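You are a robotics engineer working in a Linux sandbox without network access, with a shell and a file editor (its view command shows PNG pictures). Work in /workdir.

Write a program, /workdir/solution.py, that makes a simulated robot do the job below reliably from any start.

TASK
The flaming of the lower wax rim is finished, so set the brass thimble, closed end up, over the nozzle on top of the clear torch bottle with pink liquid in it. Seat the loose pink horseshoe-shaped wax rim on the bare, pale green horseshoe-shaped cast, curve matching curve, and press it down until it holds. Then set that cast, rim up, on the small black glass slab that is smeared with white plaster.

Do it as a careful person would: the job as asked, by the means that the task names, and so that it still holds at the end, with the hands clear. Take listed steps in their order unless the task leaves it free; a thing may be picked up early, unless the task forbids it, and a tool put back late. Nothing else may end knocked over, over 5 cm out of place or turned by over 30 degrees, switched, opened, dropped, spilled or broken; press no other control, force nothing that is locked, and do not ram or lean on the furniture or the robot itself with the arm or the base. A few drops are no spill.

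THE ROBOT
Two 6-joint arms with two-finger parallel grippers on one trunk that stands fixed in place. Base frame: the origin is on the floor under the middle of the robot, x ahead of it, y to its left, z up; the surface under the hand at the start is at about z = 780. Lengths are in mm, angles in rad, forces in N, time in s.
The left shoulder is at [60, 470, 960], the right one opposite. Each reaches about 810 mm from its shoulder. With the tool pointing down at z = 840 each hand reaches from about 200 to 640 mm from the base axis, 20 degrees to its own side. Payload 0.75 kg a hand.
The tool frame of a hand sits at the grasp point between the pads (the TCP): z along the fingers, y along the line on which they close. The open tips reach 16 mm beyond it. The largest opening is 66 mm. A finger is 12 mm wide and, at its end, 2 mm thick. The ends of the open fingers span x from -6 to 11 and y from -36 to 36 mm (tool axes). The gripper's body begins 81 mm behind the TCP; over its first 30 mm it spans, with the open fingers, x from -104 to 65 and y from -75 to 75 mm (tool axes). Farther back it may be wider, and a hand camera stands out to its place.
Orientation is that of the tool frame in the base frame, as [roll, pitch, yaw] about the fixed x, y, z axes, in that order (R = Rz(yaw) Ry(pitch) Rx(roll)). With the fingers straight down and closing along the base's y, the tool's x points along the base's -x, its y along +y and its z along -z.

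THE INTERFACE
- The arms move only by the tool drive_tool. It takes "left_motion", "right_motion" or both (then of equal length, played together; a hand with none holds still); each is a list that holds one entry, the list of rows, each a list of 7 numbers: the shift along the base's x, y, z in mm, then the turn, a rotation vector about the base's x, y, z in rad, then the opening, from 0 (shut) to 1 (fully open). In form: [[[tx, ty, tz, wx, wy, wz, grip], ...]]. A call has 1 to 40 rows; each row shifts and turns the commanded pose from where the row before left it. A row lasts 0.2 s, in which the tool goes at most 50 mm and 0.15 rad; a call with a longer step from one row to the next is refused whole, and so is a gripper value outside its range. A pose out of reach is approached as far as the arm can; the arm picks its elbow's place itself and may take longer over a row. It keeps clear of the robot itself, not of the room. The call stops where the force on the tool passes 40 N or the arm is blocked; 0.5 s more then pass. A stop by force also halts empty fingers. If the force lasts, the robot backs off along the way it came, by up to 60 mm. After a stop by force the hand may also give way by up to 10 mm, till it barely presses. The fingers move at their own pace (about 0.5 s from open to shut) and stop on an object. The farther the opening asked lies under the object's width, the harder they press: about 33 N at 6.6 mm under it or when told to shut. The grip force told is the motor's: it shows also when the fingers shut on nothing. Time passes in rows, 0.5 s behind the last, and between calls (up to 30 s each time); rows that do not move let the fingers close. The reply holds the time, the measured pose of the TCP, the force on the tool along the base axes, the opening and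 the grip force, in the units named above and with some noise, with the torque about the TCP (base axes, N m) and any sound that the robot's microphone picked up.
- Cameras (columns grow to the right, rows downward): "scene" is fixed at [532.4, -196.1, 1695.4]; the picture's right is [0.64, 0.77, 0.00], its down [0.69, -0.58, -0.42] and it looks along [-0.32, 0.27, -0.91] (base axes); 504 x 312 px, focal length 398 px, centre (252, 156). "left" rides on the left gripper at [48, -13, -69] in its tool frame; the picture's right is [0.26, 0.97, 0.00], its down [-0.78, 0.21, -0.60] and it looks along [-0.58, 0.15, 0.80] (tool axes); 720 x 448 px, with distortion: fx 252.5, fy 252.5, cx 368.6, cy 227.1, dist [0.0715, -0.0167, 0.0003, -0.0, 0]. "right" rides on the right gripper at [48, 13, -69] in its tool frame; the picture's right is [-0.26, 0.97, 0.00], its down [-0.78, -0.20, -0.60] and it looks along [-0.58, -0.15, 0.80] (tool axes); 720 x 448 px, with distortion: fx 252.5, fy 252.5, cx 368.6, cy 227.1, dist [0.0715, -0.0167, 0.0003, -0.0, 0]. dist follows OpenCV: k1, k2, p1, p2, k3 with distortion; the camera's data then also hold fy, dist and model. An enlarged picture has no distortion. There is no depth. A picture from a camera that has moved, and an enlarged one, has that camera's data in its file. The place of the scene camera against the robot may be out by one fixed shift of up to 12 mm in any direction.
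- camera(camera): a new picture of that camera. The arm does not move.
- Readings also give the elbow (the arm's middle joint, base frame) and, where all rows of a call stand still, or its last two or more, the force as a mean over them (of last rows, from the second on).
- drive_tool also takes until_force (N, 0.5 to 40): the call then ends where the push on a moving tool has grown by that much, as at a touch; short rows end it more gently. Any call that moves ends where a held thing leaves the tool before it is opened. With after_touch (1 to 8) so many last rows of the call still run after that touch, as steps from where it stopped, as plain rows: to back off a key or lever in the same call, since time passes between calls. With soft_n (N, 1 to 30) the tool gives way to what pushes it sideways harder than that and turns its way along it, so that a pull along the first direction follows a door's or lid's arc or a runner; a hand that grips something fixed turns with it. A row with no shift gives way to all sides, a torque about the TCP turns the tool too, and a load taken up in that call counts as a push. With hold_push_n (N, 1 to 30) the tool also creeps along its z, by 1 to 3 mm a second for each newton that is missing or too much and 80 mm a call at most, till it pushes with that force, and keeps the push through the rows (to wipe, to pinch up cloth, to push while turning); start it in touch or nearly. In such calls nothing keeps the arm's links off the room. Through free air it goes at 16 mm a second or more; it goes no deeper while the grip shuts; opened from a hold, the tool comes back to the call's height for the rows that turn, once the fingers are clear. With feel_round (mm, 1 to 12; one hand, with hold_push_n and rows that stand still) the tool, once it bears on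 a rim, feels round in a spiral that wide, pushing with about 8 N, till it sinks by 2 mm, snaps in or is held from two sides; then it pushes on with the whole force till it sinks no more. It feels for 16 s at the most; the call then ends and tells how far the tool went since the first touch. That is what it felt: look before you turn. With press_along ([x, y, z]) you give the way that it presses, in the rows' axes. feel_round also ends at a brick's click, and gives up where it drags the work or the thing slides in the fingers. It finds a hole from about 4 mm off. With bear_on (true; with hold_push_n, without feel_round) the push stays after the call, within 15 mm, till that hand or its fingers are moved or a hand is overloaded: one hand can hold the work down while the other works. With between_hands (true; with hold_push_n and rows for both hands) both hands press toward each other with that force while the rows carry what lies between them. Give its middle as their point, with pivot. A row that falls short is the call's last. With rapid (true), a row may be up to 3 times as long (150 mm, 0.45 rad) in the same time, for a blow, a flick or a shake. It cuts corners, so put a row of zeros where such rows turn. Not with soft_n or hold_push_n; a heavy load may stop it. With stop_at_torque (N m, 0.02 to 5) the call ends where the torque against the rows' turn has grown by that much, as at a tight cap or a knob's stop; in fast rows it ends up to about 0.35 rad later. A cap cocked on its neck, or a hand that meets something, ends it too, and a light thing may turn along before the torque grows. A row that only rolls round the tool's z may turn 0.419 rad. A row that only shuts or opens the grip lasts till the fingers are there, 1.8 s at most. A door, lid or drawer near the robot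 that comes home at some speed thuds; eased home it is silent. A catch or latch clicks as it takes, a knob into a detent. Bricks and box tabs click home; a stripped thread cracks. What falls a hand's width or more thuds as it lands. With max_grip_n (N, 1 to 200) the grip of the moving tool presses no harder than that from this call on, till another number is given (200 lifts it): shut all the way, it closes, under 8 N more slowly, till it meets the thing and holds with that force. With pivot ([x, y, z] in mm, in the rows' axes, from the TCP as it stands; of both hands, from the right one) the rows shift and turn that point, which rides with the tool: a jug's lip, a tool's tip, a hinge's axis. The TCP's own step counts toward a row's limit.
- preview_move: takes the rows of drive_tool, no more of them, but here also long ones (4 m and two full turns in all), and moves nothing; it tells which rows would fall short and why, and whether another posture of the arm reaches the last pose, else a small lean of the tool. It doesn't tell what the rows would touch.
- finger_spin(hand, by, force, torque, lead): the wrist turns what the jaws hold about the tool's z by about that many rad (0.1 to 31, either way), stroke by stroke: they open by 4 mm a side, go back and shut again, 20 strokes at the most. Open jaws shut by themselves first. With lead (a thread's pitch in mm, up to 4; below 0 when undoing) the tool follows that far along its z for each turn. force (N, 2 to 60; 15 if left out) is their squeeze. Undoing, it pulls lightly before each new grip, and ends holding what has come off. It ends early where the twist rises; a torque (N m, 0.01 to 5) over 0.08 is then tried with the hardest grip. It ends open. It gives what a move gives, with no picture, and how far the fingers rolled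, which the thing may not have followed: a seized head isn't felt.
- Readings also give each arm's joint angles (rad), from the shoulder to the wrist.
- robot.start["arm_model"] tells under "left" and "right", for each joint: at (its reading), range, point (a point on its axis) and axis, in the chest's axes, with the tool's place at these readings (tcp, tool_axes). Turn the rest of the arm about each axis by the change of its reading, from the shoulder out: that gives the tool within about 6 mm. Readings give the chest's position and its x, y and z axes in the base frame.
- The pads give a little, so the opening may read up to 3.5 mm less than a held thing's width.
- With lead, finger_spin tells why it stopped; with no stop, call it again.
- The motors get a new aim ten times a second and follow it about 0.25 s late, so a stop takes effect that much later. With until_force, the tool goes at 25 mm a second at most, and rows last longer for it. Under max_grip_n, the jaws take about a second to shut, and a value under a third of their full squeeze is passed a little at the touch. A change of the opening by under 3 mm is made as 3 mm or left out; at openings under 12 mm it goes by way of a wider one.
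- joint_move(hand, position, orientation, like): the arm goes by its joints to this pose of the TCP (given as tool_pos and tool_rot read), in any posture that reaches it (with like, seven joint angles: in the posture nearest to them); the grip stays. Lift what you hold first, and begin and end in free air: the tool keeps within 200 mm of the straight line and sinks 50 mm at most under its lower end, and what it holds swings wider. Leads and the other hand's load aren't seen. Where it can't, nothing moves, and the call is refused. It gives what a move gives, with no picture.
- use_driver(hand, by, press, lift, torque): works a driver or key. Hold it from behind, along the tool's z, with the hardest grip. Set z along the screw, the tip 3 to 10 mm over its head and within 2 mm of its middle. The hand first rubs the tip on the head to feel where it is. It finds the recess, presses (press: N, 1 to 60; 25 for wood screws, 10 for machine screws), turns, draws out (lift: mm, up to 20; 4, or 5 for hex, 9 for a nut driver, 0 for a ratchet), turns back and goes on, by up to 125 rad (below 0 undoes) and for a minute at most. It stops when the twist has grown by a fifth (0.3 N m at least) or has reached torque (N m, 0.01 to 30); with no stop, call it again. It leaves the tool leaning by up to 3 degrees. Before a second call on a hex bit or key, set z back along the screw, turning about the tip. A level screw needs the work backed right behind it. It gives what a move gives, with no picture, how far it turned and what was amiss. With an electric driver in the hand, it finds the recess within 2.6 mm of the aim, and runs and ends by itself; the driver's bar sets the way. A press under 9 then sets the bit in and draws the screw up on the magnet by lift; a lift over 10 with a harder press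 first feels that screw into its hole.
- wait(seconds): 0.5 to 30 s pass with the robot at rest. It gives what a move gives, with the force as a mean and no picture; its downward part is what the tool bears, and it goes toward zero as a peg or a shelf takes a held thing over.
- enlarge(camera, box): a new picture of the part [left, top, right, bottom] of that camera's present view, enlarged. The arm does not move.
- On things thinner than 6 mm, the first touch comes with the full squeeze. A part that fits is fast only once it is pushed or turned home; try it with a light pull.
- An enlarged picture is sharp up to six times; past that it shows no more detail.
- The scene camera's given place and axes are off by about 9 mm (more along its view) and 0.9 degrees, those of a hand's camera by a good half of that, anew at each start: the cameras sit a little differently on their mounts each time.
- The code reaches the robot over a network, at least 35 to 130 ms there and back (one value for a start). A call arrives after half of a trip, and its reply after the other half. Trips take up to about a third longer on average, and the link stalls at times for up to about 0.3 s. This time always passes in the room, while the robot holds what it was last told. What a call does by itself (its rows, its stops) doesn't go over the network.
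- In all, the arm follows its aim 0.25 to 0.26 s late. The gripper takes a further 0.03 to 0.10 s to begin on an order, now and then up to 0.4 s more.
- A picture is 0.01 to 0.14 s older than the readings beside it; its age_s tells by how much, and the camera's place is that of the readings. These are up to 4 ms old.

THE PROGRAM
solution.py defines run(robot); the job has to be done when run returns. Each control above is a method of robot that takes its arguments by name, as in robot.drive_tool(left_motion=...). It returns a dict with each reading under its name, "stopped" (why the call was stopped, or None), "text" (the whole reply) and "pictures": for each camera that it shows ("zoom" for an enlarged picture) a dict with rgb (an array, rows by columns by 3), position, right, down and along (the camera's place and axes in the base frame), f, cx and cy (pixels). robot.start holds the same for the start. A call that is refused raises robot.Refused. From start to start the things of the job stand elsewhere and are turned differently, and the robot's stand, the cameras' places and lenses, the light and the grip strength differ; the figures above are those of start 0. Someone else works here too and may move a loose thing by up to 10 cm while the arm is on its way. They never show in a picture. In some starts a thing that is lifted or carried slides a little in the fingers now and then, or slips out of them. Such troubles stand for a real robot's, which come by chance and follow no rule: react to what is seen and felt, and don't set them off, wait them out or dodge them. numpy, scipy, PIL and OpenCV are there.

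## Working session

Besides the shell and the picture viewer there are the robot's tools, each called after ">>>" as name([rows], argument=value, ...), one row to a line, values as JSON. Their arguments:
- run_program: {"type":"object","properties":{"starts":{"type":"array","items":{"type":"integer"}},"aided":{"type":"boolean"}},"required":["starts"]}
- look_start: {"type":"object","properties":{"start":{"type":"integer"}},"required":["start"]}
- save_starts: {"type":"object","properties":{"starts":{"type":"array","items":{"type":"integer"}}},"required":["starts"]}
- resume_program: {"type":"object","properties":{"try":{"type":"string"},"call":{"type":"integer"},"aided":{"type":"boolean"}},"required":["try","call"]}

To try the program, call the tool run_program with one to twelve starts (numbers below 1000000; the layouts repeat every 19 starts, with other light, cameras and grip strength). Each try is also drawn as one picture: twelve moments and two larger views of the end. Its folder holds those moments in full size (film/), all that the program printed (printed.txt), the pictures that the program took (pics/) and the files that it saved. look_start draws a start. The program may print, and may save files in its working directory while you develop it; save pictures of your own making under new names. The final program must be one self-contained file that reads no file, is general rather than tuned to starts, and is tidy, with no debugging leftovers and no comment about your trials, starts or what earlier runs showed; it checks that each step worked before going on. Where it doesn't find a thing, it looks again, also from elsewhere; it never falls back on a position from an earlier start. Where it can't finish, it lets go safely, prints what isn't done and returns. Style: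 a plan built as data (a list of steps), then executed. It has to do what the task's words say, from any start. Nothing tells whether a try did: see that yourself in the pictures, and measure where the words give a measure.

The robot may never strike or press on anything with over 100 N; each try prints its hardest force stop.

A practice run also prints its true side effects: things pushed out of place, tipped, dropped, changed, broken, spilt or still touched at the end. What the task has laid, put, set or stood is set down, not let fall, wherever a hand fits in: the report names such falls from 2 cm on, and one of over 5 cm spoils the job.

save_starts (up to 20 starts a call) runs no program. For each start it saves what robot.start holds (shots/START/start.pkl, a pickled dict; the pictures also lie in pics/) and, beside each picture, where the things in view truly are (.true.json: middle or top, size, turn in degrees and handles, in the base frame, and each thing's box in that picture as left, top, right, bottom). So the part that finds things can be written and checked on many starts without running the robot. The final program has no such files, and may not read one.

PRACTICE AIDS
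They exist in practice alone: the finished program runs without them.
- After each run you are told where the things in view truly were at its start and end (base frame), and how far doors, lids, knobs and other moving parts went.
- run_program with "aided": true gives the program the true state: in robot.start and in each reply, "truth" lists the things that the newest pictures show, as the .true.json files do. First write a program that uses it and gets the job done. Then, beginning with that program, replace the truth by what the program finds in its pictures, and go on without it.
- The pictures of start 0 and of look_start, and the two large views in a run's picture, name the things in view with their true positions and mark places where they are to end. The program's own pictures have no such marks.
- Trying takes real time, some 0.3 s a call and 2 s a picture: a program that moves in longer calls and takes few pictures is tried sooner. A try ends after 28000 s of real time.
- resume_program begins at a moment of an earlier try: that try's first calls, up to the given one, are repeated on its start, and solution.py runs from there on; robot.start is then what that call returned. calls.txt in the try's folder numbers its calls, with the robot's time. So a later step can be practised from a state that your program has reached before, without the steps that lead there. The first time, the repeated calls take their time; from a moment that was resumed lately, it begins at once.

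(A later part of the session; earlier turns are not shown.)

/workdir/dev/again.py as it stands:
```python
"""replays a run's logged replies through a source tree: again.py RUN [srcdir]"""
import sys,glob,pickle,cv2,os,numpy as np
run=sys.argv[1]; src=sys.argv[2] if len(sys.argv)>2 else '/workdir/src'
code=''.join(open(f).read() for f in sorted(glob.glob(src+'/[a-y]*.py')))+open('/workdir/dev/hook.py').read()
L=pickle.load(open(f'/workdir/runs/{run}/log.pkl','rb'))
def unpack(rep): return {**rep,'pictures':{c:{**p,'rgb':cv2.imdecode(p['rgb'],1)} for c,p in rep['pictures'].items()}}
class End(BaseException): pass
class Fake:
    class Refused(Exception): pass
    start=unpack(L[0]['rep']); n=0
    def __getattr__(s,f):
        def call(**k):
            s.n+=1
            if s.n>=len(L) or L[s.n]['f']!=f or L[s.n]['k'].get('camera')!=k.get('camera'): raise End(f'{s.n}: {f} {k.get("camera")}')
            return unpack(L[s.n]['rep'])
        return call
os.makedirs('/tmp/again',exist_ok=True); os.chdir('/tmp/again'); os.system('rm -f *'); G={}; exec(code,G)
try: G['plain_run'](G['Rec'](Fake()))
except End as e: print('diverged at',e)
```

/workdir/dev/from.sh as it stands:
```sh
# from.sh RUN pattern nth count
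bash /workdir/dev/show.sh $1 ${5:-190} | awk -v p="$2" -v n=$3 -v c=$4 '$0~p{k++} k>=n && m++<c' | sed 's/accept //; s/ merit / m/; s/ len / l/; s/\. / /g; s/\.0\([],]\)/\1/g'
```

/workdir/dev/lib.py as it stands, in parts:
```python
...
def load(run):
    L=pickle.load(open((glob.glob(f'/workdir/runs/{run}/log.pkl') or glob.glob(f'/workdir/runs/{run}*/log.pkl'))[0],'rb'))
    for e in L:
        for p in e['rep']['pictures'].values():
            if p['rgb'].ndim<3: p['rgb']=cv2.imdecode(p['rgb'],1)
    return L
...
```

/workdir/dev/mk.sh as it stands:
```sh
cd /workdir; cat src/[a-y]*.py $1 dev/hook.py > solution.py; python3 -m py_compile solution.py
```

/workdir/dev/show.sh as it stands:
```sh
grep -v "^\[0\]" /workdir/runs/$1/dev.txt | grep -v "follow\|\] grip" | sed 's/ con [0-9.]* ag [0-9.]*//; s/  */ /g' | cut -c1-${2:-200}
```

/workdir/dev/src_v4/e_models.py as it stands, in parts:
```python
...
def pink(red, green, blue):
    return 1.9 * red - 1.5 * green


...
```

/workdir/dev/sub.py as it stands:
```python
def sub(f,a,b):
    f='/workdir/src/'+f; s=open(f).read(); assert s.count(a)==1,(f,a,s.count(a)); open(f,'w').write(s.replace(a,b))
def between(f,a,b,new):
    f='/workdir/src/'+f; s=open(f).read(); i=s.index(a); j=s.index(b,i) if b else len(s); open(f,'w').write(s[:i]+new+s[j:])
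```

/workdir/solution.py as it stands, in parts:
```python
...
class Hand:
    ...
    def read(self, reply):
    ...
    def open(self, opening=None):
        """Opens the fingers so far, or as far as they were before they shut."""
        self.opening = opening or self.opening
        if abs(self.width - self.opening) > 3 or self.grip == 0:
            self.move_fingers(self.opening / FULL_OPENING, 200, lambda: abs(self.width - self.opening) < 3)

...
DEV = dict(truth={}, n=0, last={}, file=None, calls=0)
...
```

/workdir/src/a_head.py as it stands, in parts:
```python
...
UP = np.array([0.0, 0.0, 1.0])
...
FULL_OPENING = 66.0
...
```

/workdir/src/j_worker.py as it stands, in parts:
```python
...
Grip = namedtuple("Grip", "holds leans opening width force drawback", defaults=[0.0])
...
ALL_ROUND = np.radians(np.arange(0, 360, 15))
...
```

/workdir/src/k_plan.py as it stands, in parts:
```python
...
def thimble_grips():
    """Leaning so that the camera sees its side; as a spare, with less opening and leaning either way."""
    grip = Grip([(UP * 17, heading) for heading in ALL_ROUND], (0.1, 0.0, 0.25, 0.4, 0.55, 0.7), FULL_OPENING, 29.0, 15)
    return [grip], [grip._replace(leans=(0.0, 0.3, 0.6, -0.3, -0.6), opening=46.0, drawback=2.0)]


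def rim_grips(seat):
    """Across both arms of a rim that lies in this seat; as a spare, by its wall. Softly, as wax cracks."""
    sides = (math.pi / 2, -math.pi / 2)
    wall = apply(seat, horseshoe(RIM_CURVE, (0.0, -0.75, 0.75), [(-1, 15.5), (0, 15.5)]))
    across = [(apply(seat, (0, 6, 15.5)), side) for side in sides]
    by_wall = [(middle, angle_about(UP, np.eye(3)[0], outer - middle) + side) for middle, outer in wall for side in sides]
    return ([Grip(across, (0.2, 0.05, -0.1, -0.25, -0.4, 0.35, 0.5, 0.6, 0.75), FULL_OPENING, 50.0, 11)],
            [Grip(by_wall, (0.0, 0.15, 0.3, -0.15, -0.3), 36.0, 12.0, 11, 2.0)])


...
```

```bash
cd /workdir/runs/024_start2; python3 - <<'EOF'
import cv2,numpy as np
ims=[cv2.imread(f'v{n:03d}_thimble.jpg') for n in (16,17,19,22,25,26,31,33)]
ims=[cv2.resize(i,None,fx=min(400/i.shape[1],400/i.shape[0]),fy=min(400/i.shape[1],400/i.shape[0])) for i in ims]
o=np.zeros((800,1600,3),'u1')
for k,i in enumerate(ims): o[k//4*400:k//4*400+i.shape[0],k%4*400:k%4*400+i.shape[1]]=i
cv2.imwrite('/tmp/a.png',o)
EOF
cd /workdir; bash dev/from.sh 024_start21 "width" 2 75 250 | sed 's/  */ /g'
```

```text
[40] width 50.90 7.00
[42] v037 rim left m0.90 l273 sur 0.97 at [338.6 20.1 809.6] yaw -90.7 tilt 1.3 rel [-2.8 0.8 26 ] miss [ 0.8 -0.7 -0.4 -1.2 -0.9 -0.3] TRUE [342, 23, 810] -90.0 0
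[42] view cast [0 0 0.] 257.11 336.10
[42] route left 875.02 2.00 16.98 23.05
[44] v038 rim left m0.85 l282 sur 23.64 at [334.3 248.7 835.6] yaw 37.9 tilt 5.7 rel [-1.2 2.8 31 ] miss [ 1.9 1.5 -5 6.4 -0.5 2.7] TRUE [331, 255, 841] 36.0 3
[44] v039 cast left m0.98 l238 sur 1.77 at [332.7 249 790.6] yaw 35.1 tilt 0.1 TRUE [334, 252, 791] 36.0 0
[46] v040 rim left m0.85 l280 sur 1.67 at [334.7 245.4 827.3] yaw 35.5 tilt 0.4 rel [-1.5 2.7 32.5] miss [ 1.8 1.1 -6.5 6.4 -0.1 3 ] TRUE [330, 253, 833] 34.0 8
[46] v041 cast left m1.00 l263 sur 1.18 at [332.5 249 790.6] yaw 35.2 tilt 0.1 TRUE [334, 252, 791] 36.0 0
[46] align [ 1.5 0 1.2 -0.5 0.1 0.3]
[48] v042 rim left m0.85 l271 sur 1.28 at [333.4 246.9 813.9] yaw 35.0 tilt 0.6 rel [-1.4 2.7 33.1] miss [ 1.8 1.2 -7.1 6.8 -0.1 3.1] TRUE [329, 254, 819] 33.0 8
[48] v043 cast left m1.00 l248 sur 1.00 at [332.5 249 790.6] yaw 35.2 tilt 0.1 TRUE [334, 252, 791] 36.0 0
[48] align [-0.1 0.4 0.3 -0.2 -0.5 -0.2]
[49] touch 0 [-0.9 0.8 -0.8] [3.3, -1.1, 6.9]
[50] touch 3 [-0.1 0.2 -2.1] [0.5, 0, 10.7]
[51] v044 rim left m0.80 l273 sur 4.15 at [334.1 246.7 801.4] yaw 35.1 tilt 0.5 rel [-1.7 2.7 33.5] miss [ 1.8 0.9 -7.5 6.9 -0.2 3.1] TRUE [330, 255, 807] 34.0 10
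[51] v045 cast left m0.99 l270 sur 0.69 at [332.4 249 790.6] yaw 35.3 tilt 0.1 TRUE [334, 252, 791] 36.0 0
[51] rel [ 0.5 0.4 -2.4 0.2 -0.4 -0.1]
[52] press 5 [-1.2 2.1 -1.5] [4.7, -3.6, 9.8] 46.40 9.10
[53] press 9 [-4.1 4.3 -5 ] [1, -0.1, 10.3] 44.80 9.30
[54] press 13 [-4.1 4.4 -5 ] [8.1, -5.4, 17.8] 44.80 9.50
[55] press 17 [-4.3 4.6 -5.1] [10.3, -7.4, 19.6] 44.80 9.10
[56] press 21 [-4.2 4.7 -5.1] [9.9, -7.8, 27.6] 44.80 9.60
[57] press 25 [-4.2 4.8 -5.3] [14.5, -13.8, 28.9] 44.80 9.20
[59] v046 rim left m0.80 l272 sur 12.46 at [329 252.4 800.7] yaw 35.5 tilt 1.0 rel [-0.5 2.4 29.2] miss [-0.2 1.7 4.2 -1.7 0.8 0.5] TRUE [324, 261, 807] 33.0 12
[59] v047 cast left m0.96 l238 sur 16.59 at [325.6 252.3 790.6] yaw 30.3 tilt 0.0 TRUE [327, 256, 791] 31.0 0
[59] rel [ 3.1 1.2 -2.9 -0.6 0.8 5.1]
[61] v048 rim left m0.75 l278 sur 1.69 at [329.4 253.5 817.5] yaw 35.4 tilt 1.8 rel [-0.2 2.2 28.8] miss [-0.3 2.1 4.5 -2.2 1.2 0.2] TRUE [324, 262, 824] 33.0 12
[61] reject v049 cast left m0.27 l244
[61] TROUBLE the rim does not hold on the cast
[61] view cast [0 0 0.] 290.78 368.91
[61] route left 0 6.69 -0.53 19.60
[63] v050 rim left m0.84 l279 sur 2.46 at [327.8 251.1 837.3] yaw 30.2 tilt 0.9 rel [ 0.1 2 28.4] miss [-0.5 2.5 4.9 -2.4 1.8 0 ] TRUE [324, 260, 844] 28.0 11
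[63] v051 cast left m0.99 l264 sur 0.69 at [325.8 252.3 790.6] yaw 30.3 tilt 0.0 TRUE [327, 256, 791] 31.0 0
[65] v052 rim left m0.82 l280 sur 2.05 at [326.9 249.9 824.5] yaw 30.2 tilt 0.4 rel [ 0.2 1.9 28.3] miss [-0.6 2.6 5 -2.5 2.1 0 ] TRUE [323, 259, 831] 28.0 10
[65] v053 cast left m0.99 l252 sur 0.87 at [325.7 252.4 790.6] yaw 30.4 tilt 0.0 TRUE [327, 256, 791] 31.0 0
[65] align [-0.4 0 -1 -0.4 0.2 -0.1]
[67] v054 rim left m0.81 l281 sur 1.08 at [326.3 250.6 812.8] yaw 30.3 tilt 0.2 rel [ 0.3 1.9 28.2] miss [-0.6 2.7 5.1 -2.6 2.3 -0 ] TRUE [322, 259, 818] 28.0 10
[67] v055 cast left m0.95 l251 sur 0.88 at [325.6 252.5 790.6] yaw 30.4 tilt 0.1 TRUE [327, 256, 791] 31.0 0
[67] align [-0.8 0.2 -0.8 -0.2 -0.1 -0.1]
[68] touch 0 [-0.1 -0.4 -0.8] [4.2, -1.3, 6.4]
[69] touch 3 [ 0.1 -0.8 -1.9] [2.6, -0.9, 8.7]
[70] v056 rim left m0.81 l276 sur 0.67 at [327 249.1 801.8] yaw 30.4 tilt 0.3 rel [ 0.3 1.9 28.3] miss [-0.6 2.7 5 -2.6 2.4 -0 ] TRUE [323, 258, 808] 28.0 11
[70] v057 cast left m0.97 l271 sur 0.44 at [325.5 252.5 790.7] yaw 30.5 tilt 0.0 TRUE [327, 255, 791] 31.0 0
[70] rel [-0.2 -0.7 -1.8 -0.3 0.1 -0.1]
[71] press 5 [-0.2 0.4 -0.1] [8.4, -6.3, 10.9] 44.60 9.40
[72] press 9 [-0.3 0.6 -0.1] [3.9, -3.9, 15.3] 44.60 8.20
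[73] press 13 [-0.3 0.7 -0.2] [15.9, -11.1, 20.2] 44.60 8.30
[74] press 17 [-0.3 0.9 -0.2] [15.6, -12.9, 25.8] 44.60 8.60
[75] press 21 [-0.3 1.1 -0.2] [13.8, -10, 30.8] 44.60 8.70
[76] STOP stopped in row 3 (left hand): the force on the tool passed its limit at 40 N (the readings are from after the stop); the commanded pose is now the measured one [324.5 255.5 818.1]
[77] v058 rim left m0.81 l283 sur 1.40 at [326.4 249.8 801.6] yaw 29.9 tilt 0.5 rel [ 0.3 1.9 28.2] miss [-0.6 2.7 5 -2.7 2.5 -0 ] TRUE [322, 258, 808] 28.0 11
[77] v059 cast left m0.98 l266 sur 1.01 at [325.3 252.5 790.7] yaw 30.5 tilt 0.0 TRUE [326, 256, 791] 31.0 0
[77] rel [-0 -0.2 -1.9 -0.5 0.2 -0.7]
[79] v060 rim left m0.81 l282 sur 2.21 at [325.6 251.2 816.1] yaw 29.8 tilt 0.4 rel [ 0.4 1.8 28.1] miss [-0.7 2.8 5.1 -2.8 2.6 -0 ] TRUE [322, 260, 822] 28.0 11
[79] reject v061 cast left m0.31 l266
[79] TROUBLE the rim does not hold on the cast
[79] view bench [0 0 0.] 0 1.00
[79] route left 858.66 2.00 -1.44 26.93
[81] v062 rim left m0.83 l275 sur 3.46 at [344.2 43.5 815.4] yaw 44.9 tilt 0.8 rel [ 0.5 1.8 28 ] miss [-0.7 2.9 5.2 -3.1 2.8 -0.1] TRUE [341, 50, 821] 43.0 10
[83] v063 rim left m0.85 l275 sur 3.78 at [345.2 39.4 809.6] yaw 44.8 tilt 0.1 rel [ 0.6 1.7 27.8] miss [-0.8 3.1 5.4 -3.3 2.9 -0.1] TRUE [342, 46, 815] 43.0 10
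[83] align [ 0.5 0.2 -0.8 0 0.1 -0.2]
[84] touch 0 [ 0.7 -0.8 0.6] [2.2, -4.3, 5.3]
[85] touch 3 [ 0.4 0.2 -3.8] [-5.5, 6.7, 2.6]
[86] v064 rim left m0.79 l291 sur 15.50 at [342 43.3 789.2] yaw 45.8 tilt 3.0 rel [ 5.5 1.1 25 ] miss [-0.5 5.2 2.4 3 -0.3 0.2] TRUE [341, 47, 792] 44.0 3
[86] rel [ 0.3 5 -1.2 3 0 0.8]
[89] v065 rim left m0.91 l358 sur 0.88 at [339.6 44.8 788.6] yaw 44.4 tilt 3.2 rel [339.1 44.8 -1.7] miss [-1 2.6 -0.6 -0 1.1 -1.4] TRUE [341, 48, 790] 44.0 0
[89] rel [339.1 44.8 -1.7 2.4 2.3 44.1]
[89] TROUBLE the rim has to be taken anew
[89] grasp 0.05 ('left', 66, array([ -1 , -0.8, -57 ]))
[89] view rim [0 0 0.] 398.67 459.96
[89] route left 0 17.72 37.92 58.39
[91] v066 rim left m1.00 l348 sur 2.55 at [338.8 45.2 789.7] yaw 43.6 tilt 1.5 rel [338.6 45.1 -0.7] miss [-1.1 3.1 0.3 -1.7 0.5 -2.2] TRUE [341, 48, 790] 44.0 0
[93] v067 rim left m0.96 l345 sur 1.19 at [338.7 45.3 790.1] yaw 43.5 tilt 1.0 rel [338.6 45.1 -0.5] miss [-1.1 3.2 0.6 -2.1 0.3 -2.3] TRUE [341, 48, 790] 44.0 0
[93] align [ 0.5 0.3 1.8 -0.7 -0.2 0.5]
[95] v068 rim left m0.92 l315 sur 1.24 at [338.8 45.2 790.2] yaw 43.5 tilt 0.7 rel [338.8 45.1 -0.4] miss [-1 3 0.6 -2.3 0 -2.3] TRUE [341, 48, 790] 44.0 0
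```

View /tmp/a.png

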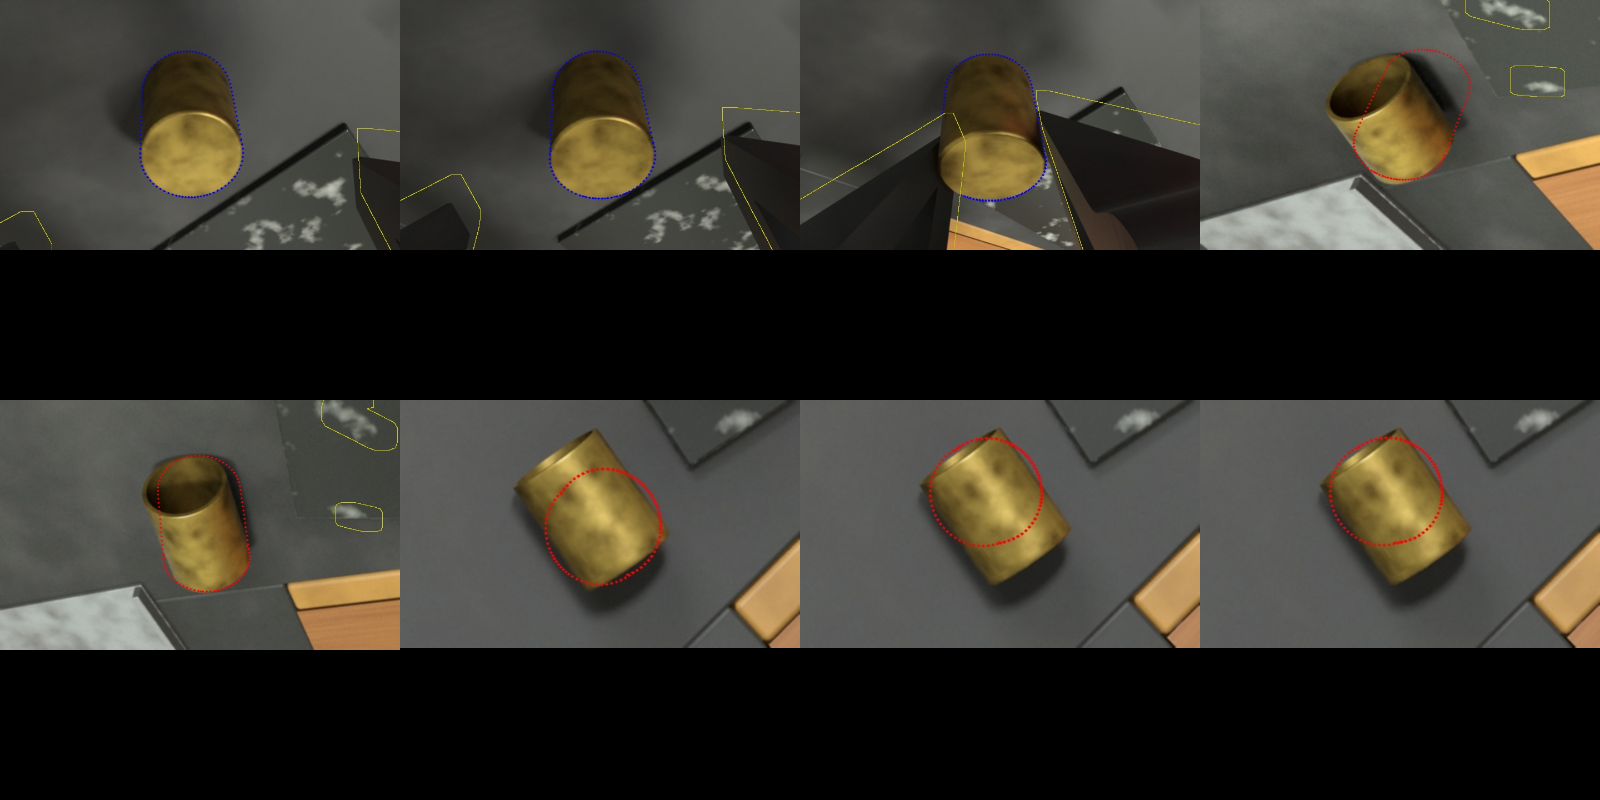

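```bash
cd /workdir/runs/024_start21; cat > /workdir/dev/tile.py <<'EOF'
import cv2,numpy as np,sys,glob
d=sys.argv[1]; W=int(sys.argv[2]); ns=sys.argv[3:]
ims=[cv2.imread(glob.glob(f'/workdir/runs/{d}/v{int(n):03d}_*.jpg')[0]) for n in ns]
ims=[cv2.resize(i,None,fx=W/i.shape[1],fy=W/i.shape[1],interpolation=cv2.INTER_AREA) for i in ims]
c=max(1,1440//W); H=max(i.shape[0] for i in ims); o=np.zeros((H*((len(ims)+c-1)//c),W*min(c,len(ims)),3),'u1')
for k,i in enumerate(ims): o[k//c*H:k//c*H+i.shape[0],k%c*W:k%c*W+W]=i
cv2.imwrite('/tmp/a.png',o)
EOF
python3 /workdir/dev/tile.py 024_start21 720 37 38 40 44
```

```text
(no output)
```

View /tmp/a.png

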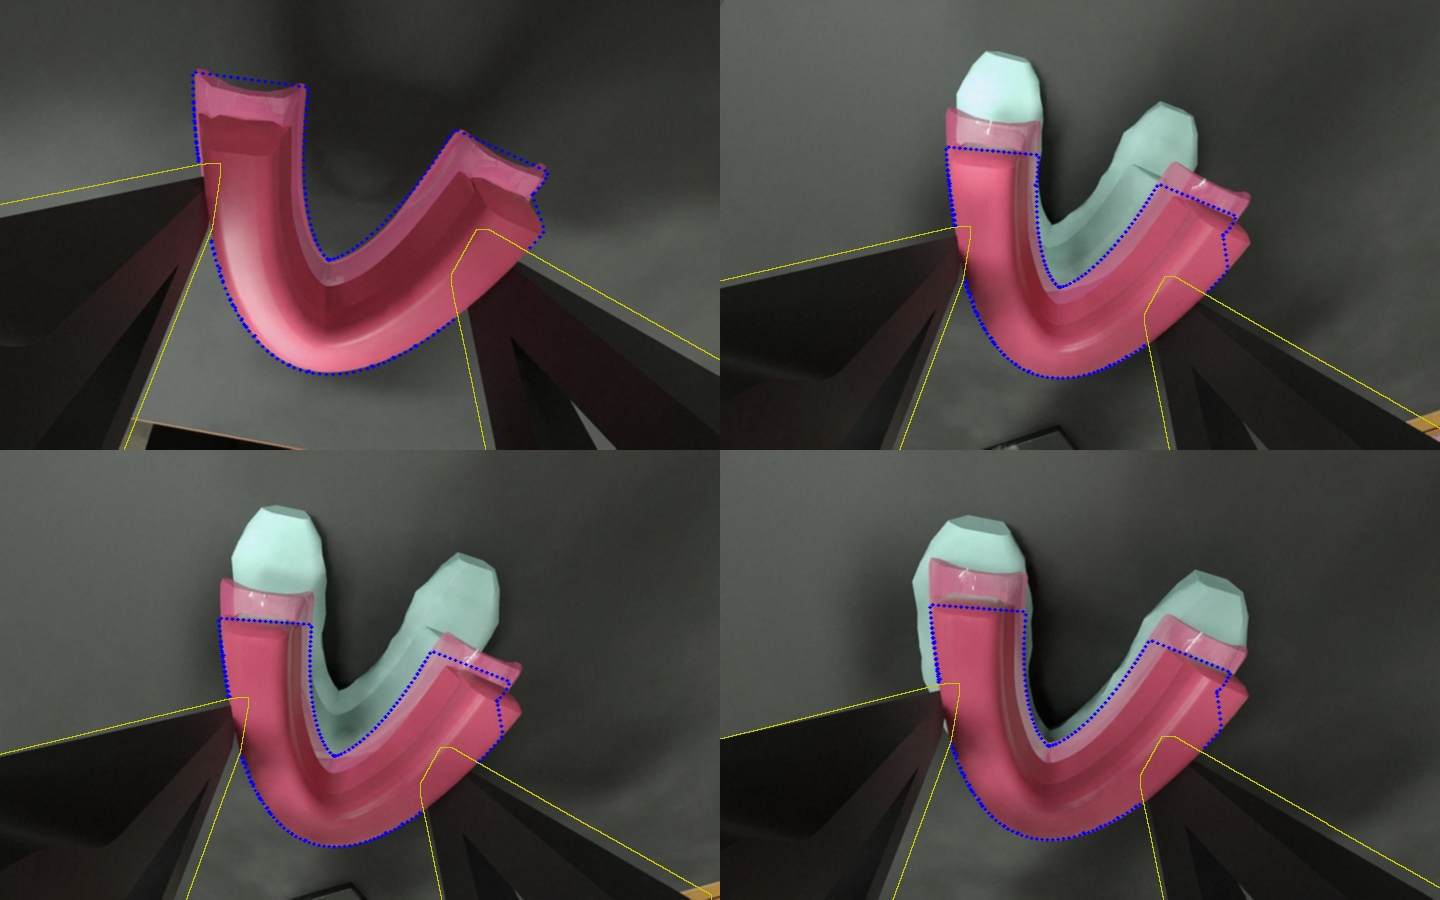

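```bash
cd /workdir; export OMP_NUM_THREADS=1; python3 - <<'EOF'
import sys; sys.path.insert(0,'/workdir/dev')
from sub import *
sub('e_models.py','''    return 1.9 * red - 1.5 * green
''','''    """Capped, so that the rim's see-through edge counts as much as its wax."""
    return np.minimum(1.9 * red - 1.5 * green, 0.9)
''')
EOF
cat dev/show.sh; for r in 024_start21 024_start16 024_start25; do python3 dev/again.py $r; echo OLD; grep "accept v[0-9]* rim" runs/$r/dev.txt | sed 's/  */ /g; s/con 0.00 ag [0-9.]* //' | tail -n +7 | head -7 | cut -c1-230;  echo NEW; grep "accept v[0-9]* rim" /tmp/again/dev.txt | sed 's/  */ /g; s/con 0.00 ag [0-9.]* //' | tail -n +7 | head -7| cut -c1-230; done
```

```text
grep -v "^\[0\]" /workdir/runs/$1/dev.txt | grep -v "follow\|\] grip" | sed 's/ con [0-9.]* ag [0-9.]*//; s/  */ /g' | cut -c1-${2:-200}
diverged at 14: enlarge right
OLD
[42] accept v037 rim left merit 0.90 len 273 sur 0.97 at [338.6 20.1 809.6] yaw -90.7 tilt 1.3 rel [-2.8 0.8 26. ] miss [ 0.8 -0.7 -0.4 -1.2 -0.9 -0.3] TRUE [342.0, 23.0, 810.0] -90.0 0
[44] accept v038 rim left merit 0.85 len 282 sur 23.64 at [334.3 248.7 835.6] yaw 37.9 tilt 5.7 rel [-1.2 2.8 31. ] miss [ 1.9 1.5 -5. 6.4 -0.5 2.7] TRUE [331.0, 255.0, 841.0] 36.0 3
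[46] accept v040 rim left merit 0.85 con 1.08 ag 0.85 len 280 sur 1.67 at [334.7 245.4 827.3] yaw 35.5 tilt 0.4 rel [-1.5 2.7 32.5] miss [ 1.8 1.1 -6.5 6.4 -0.1 3. ] TRUE [330.0, 253.0, 833.0] 34.0 8
[48] accept v042 rim left merit 0.85 len 271 sur 1.28 at [333.4 246.9 813.9] yaw 35.0 tilt 0.6 rel [-1.4 2.7 33.1] miss [ 1.8 1.2 -7.1 6.8 -0.1 3.1] TRUE [329.0, 254.0, 819.0] 33.0 8
[51] accept v044 rim left merit 0.80 len 273 sur 4.15 at [334.1 246.7 801.4] yaw 35.1 tilt 0.5 rel [-1.7 2.7 33.5] miss [ 1.8 0.9 -7.5 6.9 -0.2 3.1] TRUE [330.0, 255.0, 807.0] 34.0 10
[59] accept v046 rim left merit 0.80 len 272 sur 12.46 at [329. 252.4 800.7] yaw 35.5 tilt 1.0 rel [-0.5 2.4 29.2] miss [-0.2 1.7 4.2 -1.7 0.8 0.5] TRUE [324.0, 261.0, 807.0] 33.0 12
[61] accept v048 rim left merit 0.75 len 278 sur 1.69 at [329.4 253.5 817.5] yaw 35.4 tilt 1.8 rel [-0.2 2.2 28.8] miss [-0.3 2.1 4.5 -2.2 1.2 0.2] TRUE [324.0, 262.0, 824.0] 33.0 12
NEW
diverged at 3: enlarge left
OLD
[39] accept v033 rim left merit 1.00 len 295 sur 0.60 at [350.5 -30.2 808.3] yaw -90.1 tilt 0.7 rel [ 8.1 0. 25. ] miss [-0. 1. -1. 1. -0.4 0.6] TRUE [343.0, -28.0, 810.0] -90.0 0
[41] accept v034 rim left merit 1.00 len 307 sur 0.67 at [333.3 66.4 837.6] yaw -66.6 tilt 0.3 rel [ 8.1 -0. 24.9] miss [ 0. 1. -0.9 0.9 -0.4 0.8] TRUE [326.0, 67.0, 839.0] -67.0 0
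[43] accept v036 rim left merit 1.00 len 299 sur 0.88 at [289.5 107.6 830.9] yaw -66.8 tilt 0.1 rel [ 8.2 0.1 24.9] miss [-0.1 0.9 -1. 0.9 -0.4 0.7] TRUE [281.0, 109.0, 832.0] -67.0 1
[45] accept v038 rim left merit 1.00 len 293 sur 1.00 at [289.8 110.7 825.7] yaw -67.4 tilt 0.3 rel [ 8.3 0.1 24.8] miss [-0.1 0.8 -0.9 0.7 -0.3 0.7] TRUE [280.0, 113.0, 827.0] -67.0 1
[47] accept v040 rim left merit 1.00 len 293 sur 1.03 at [290.1 109.4 825.2] yaw -67.2 tilt 0.2 rel [ 8.3 0.1 24.7] miss [-0.1 0.8 -0.8 0.6 -0.3 0.8] TRUE [281.0, 111.0, 827.0] -67.0 0
[49] accept v042 rim left merit 1.00 len 281 sur 34.27 at [292.3 111.4 813.8] yaw -67.1 tilt 4.8 rel [ 3.9 -0. 24.7] miss [ 0.2 4.4 0.8 4.5 -0.1 0.4] TRUE [283.0, 114.0, 815.0] -67.0 5
[51] accept v044 rim left merit 1.00 len 277 sur 0.53 at [289.8 109.3 813. ] yaw -67.4 tilt 0.3 rel [ 3.9 0. 24.8] miss [ 0.2 4.4 0.7 4.4 -0.1 0.4] TRUE [281.0, 111.0, 814.0] -67.0 0
NEW
diverged at 3: enlarge scene
OLD
[39] accept v034 rim left merit 1.00 len 418 sur 1.04 at [350.4 19.6 790.5] yaw -90.6 tilt 0.0 TRUE [344.0, 20.0, 790.0] -90.0 0
[42] accept v035 rim left merit 1.00 len 307 sur 0.66 at [350.1 20.5 809.4] yaw -90.7 tilt 0.2 rel [ 6.6 0.2 26.2] miss [-0.2 0.3 -0.5 0.5 -0.4 0.6] TRUE [343.0, 21.0, 810.0] -90.0 1
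[44] accept v036 rim left merit 1.00 len 287 sur 29.15 at [412.6 120.7 840.5] yaw 140.3 tilt 3.9 rel [ 2.3 0.6 25.6] miss [-0.4 4.3 0.8 3.8 0.5 -1.1] TRUE [409.0, 121.0, 842.0] 141.0 4
[46] accept v038 rim left merit 1.00 len 281 sur 1.12 at [367.3 166. 825.9] yaw 141.2 tilt 0.4 rel [ 2.4 1.1 25.4] miss [-0.9 4.2 1. 3.6 0.8 -1. ] TRUE [365.0, 168.0, 828.0] 142.0 1
[53] accept v040 rim left merit 0.96 len 374 sur 2.45 at [352.6 150.1 803.9] yaw 149.0 tilt 16.7 TRUE [350.0, 152.0, 808.0] 149.0 17
[55] accept v043 rim left merit 1.00 len 424 sur 2.19 at [352.8 150.1 804.7] yaw 149.2 tilt 16.7 TRUE [350.0, 152.0, 808.0] 149.0 17
[57] accept v045 rim left merit 1.00 len 417 sur 2.61 at [351.5 151.2 805.1] yaw 149.5 tilt 16.9 TRUE [350.0, 152.0, 808.0] 149.0 17
NEW
```

```bash
cd /workdir; export OMP_NUM_THREADS=1; cat > dev/again2.py <<'EOF'
"""replays with the run's own solution.py, with a patch file exec'd: again2.py RUN patch"""
import sys,glob,pickle,cv2,os,numpy as np
run=sys.argv[1]
code=open(f'/workdir/runs/{run}/solution.py').read()
exec(open(sys.argv[2]).read())
L=pickle.load(open(f'/workdir/runs/{run}/log.pkl','rb'))
def unpack(rep): return {**rep,'pictures':{c:{**p,'rgb':cv2.imdecode(p['rgb'],1)} for c,p in rep['pictures'].items()}}
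class End(BaseException): pass
class Fake:
    class Refused(Exception): pass
    start=unpack(L[0]['rep']); n=0
    def __getattr__(s,f):
        def call(**k):
            s.n+=1
            if s.n>=len(L) or L[s.n]['f']!=f or L[s.n]['k'].get('camera')!=k.get('camera'): raise End(f'{s.n}: {f} {k.get("camera")}')
            return unpack(L[s.n]['rep'])
        return call
D=f'/tmp/again_{run}'; os.makedirs(D,exist_ok=True); os.chdir(D); os.system('rm -f *'); G={}; exec(code,G)
try: G['plain_run'](G['Rec'](Fake()))
except End as e: print('diverged at',e)
EOF
cat > /tmp/p1.py <<'EOF'
code=code.replace("return 1.9 * red - 1.5 * green","return np.minimum(1.9 * red - 1.5 * green, 0.9 if DEV['calls']>30 else 99)")
EOF
f(){ r=$1; python3 dev/again2.py $r /tmp/p1.py; grep "accept v[0-9]* rim" /tmp/again_$r/dev.txt | sed 's/  */ /g; s/con 0.00 ag [0-9.]* //' | tail -n +7 | head -7| cut -c1-230; }; (f 024_start21 > /tmp/o1 &  f 024_start16 > /tmp/o2; wait); cat /tmp/o1 /tmp/o2
```

```text
diverged at 50: enlarge left
[42] accept v037 rim left merit 0.91 len 270 sur 1.01 at [338.5 20.2 809.6] yaw -90.5 tilt 1.0 rel [-2.9 0.9 26.1] miss [ 0.9 -0.6 -0.5 -1. -0.9 -0.1] TRUE [342.0, 23.0, 810.0] -90.0 0
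[44] accept v038 rim left merit 0.97 con 0.94 ag 0.97 len 297 sur 35.16 at [330.5 253.5 841.8] yaw 35.9 tilt 2.9 rel [ 3.4 1.6 26. ] miss [ 0.7 6.3 -0.1 -1.9 -1.1 0.6] TRUE [331.0, 255.0, 841.0] 36.0 3
[46] accept v040 rim left merit 0.96 len 295 sur 0.71 at [330.2 251.4 833.1] yaw 33.1 tilt 8.3 rel [ 3.4 1.4 26.4] miss [ 0.4 6.3 -0.5 -2. -1. 0.6] TRUE [330.0, 253.0, 833.0] 34.0 8
[48] accept v042 rim left merit 0.93 len 292 sur 1.32 at [328.7 253.1 819.8] yaw 32.5 tilt 8.0 rel [ 3.6 1.3 26.7] miss [ 0.3 6.4 -0.8 -1.8 -1. 0.7] TRUE [329.0, 254.0, 819.0] 33.0 8
[39] accept v033 rim left merit 1.00 len 295 sur 0.61 at [350.5 -30.1 808.3] yaw -90.1 tilt 0.8 rel [ 8.1 0. 24.9] miss [-0. 1. -1. 1. -0.4 0.6] TRUE [343.0, -28.0, 810.0] -90.0 0
[41] accept v034 rim left merit 0.99 len 303 sur 0.79 at [333.3 66.4 837.6] yaw -66.6 tilt 0.4 rel [ 8.1 -0. 24.9] miss [ 0. 1. -0.9 1. -0.4 0.8] TRUE [326.0, 67.0, 839.0] -67.0 0
[43] accept v036 rim left merit 1.00 len 298 sur 1.23 at [289.5 107.6 830.8] yaw -66.8 tilt 0.1 rel [ 8.2 0.1 25. ] miss [-0.1 1. -1. 1. -0.3 0.8] TRUE [281.0, 109.0, 832.0] -67.0 1
[45] accept v038 rim left merit 1.00 len 292 sur 1.06 at [289.8 110.8 825.7] yaw -67.3 tilt 0.2 rel [ 8.2 0.1 24.8] miss [-0.1 0.9 -0.9 0.8 -0.3 0.8] TRUE [280.0, 113.0, 827.0] -67.0 1
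[47] accept v040 rim left merit 1.00 len 290 sur 1.00 at [290.1 109.5 825.2] yaw -67.2 tilt 0.2 rel [ 8.3 0.1 24.8] miss [-0.1 0.8 -0.8 0.7 -0.2 0.8] TRUE [281.0, 111.0, 827.0] -67.0 0
[49] accept v042 rim left merit 1.00 len 281 sur 34.68 at [292.4 111.4 813.8] yaw -67.1 tilt 4.8 rel [ 3.9 -0. 24.8] miss [ 0.2 4.4 0.8 4.4 -0.1 0.4] TRUE [283.0, 114.0, 815.0] -67.0 5
[51] accept v044 rim left merit 1.00 len 278 sur 0.48 at [289.8 109.4 812.9] yaw -67.4 tilt 0.4 rel [ 3.9 0. 24.8] miss [ 0.2 4.3 0.7 4.4 -0.1 0.4] TRUE [281.0, 111.0, 814.0] -67.0 0
```

```bash
cd /workdir; python3 - <<'EOF'
import sys; sys.path.insert(0,'/workdir/dev')
from sub import *
sub('k_plan.py','Grip([(UP * 17, heading) for heading in ALL_ROUND], (0.1, 0.0, 0.25, 0.4, 0.55, 0.7), FULL_OPENING, 29.0, 15)','Grip([(UP * 15, heading) for heading in ALL_ROUND], (0.1, 0.0, 0.25, 0.4, 0.55, 0.7), FULL_OPENING, 29.0, 26)')
sub('k_plan.py','(0, 6, 15.5)','(0, 13, 15.0)')
sub('k_plan.py','FULL_OPENING, 50.0, 11)','FULL_OPENING, 52.0, 13)')
EOF
bash dev/mk.sh
```

```text
(no output)
```

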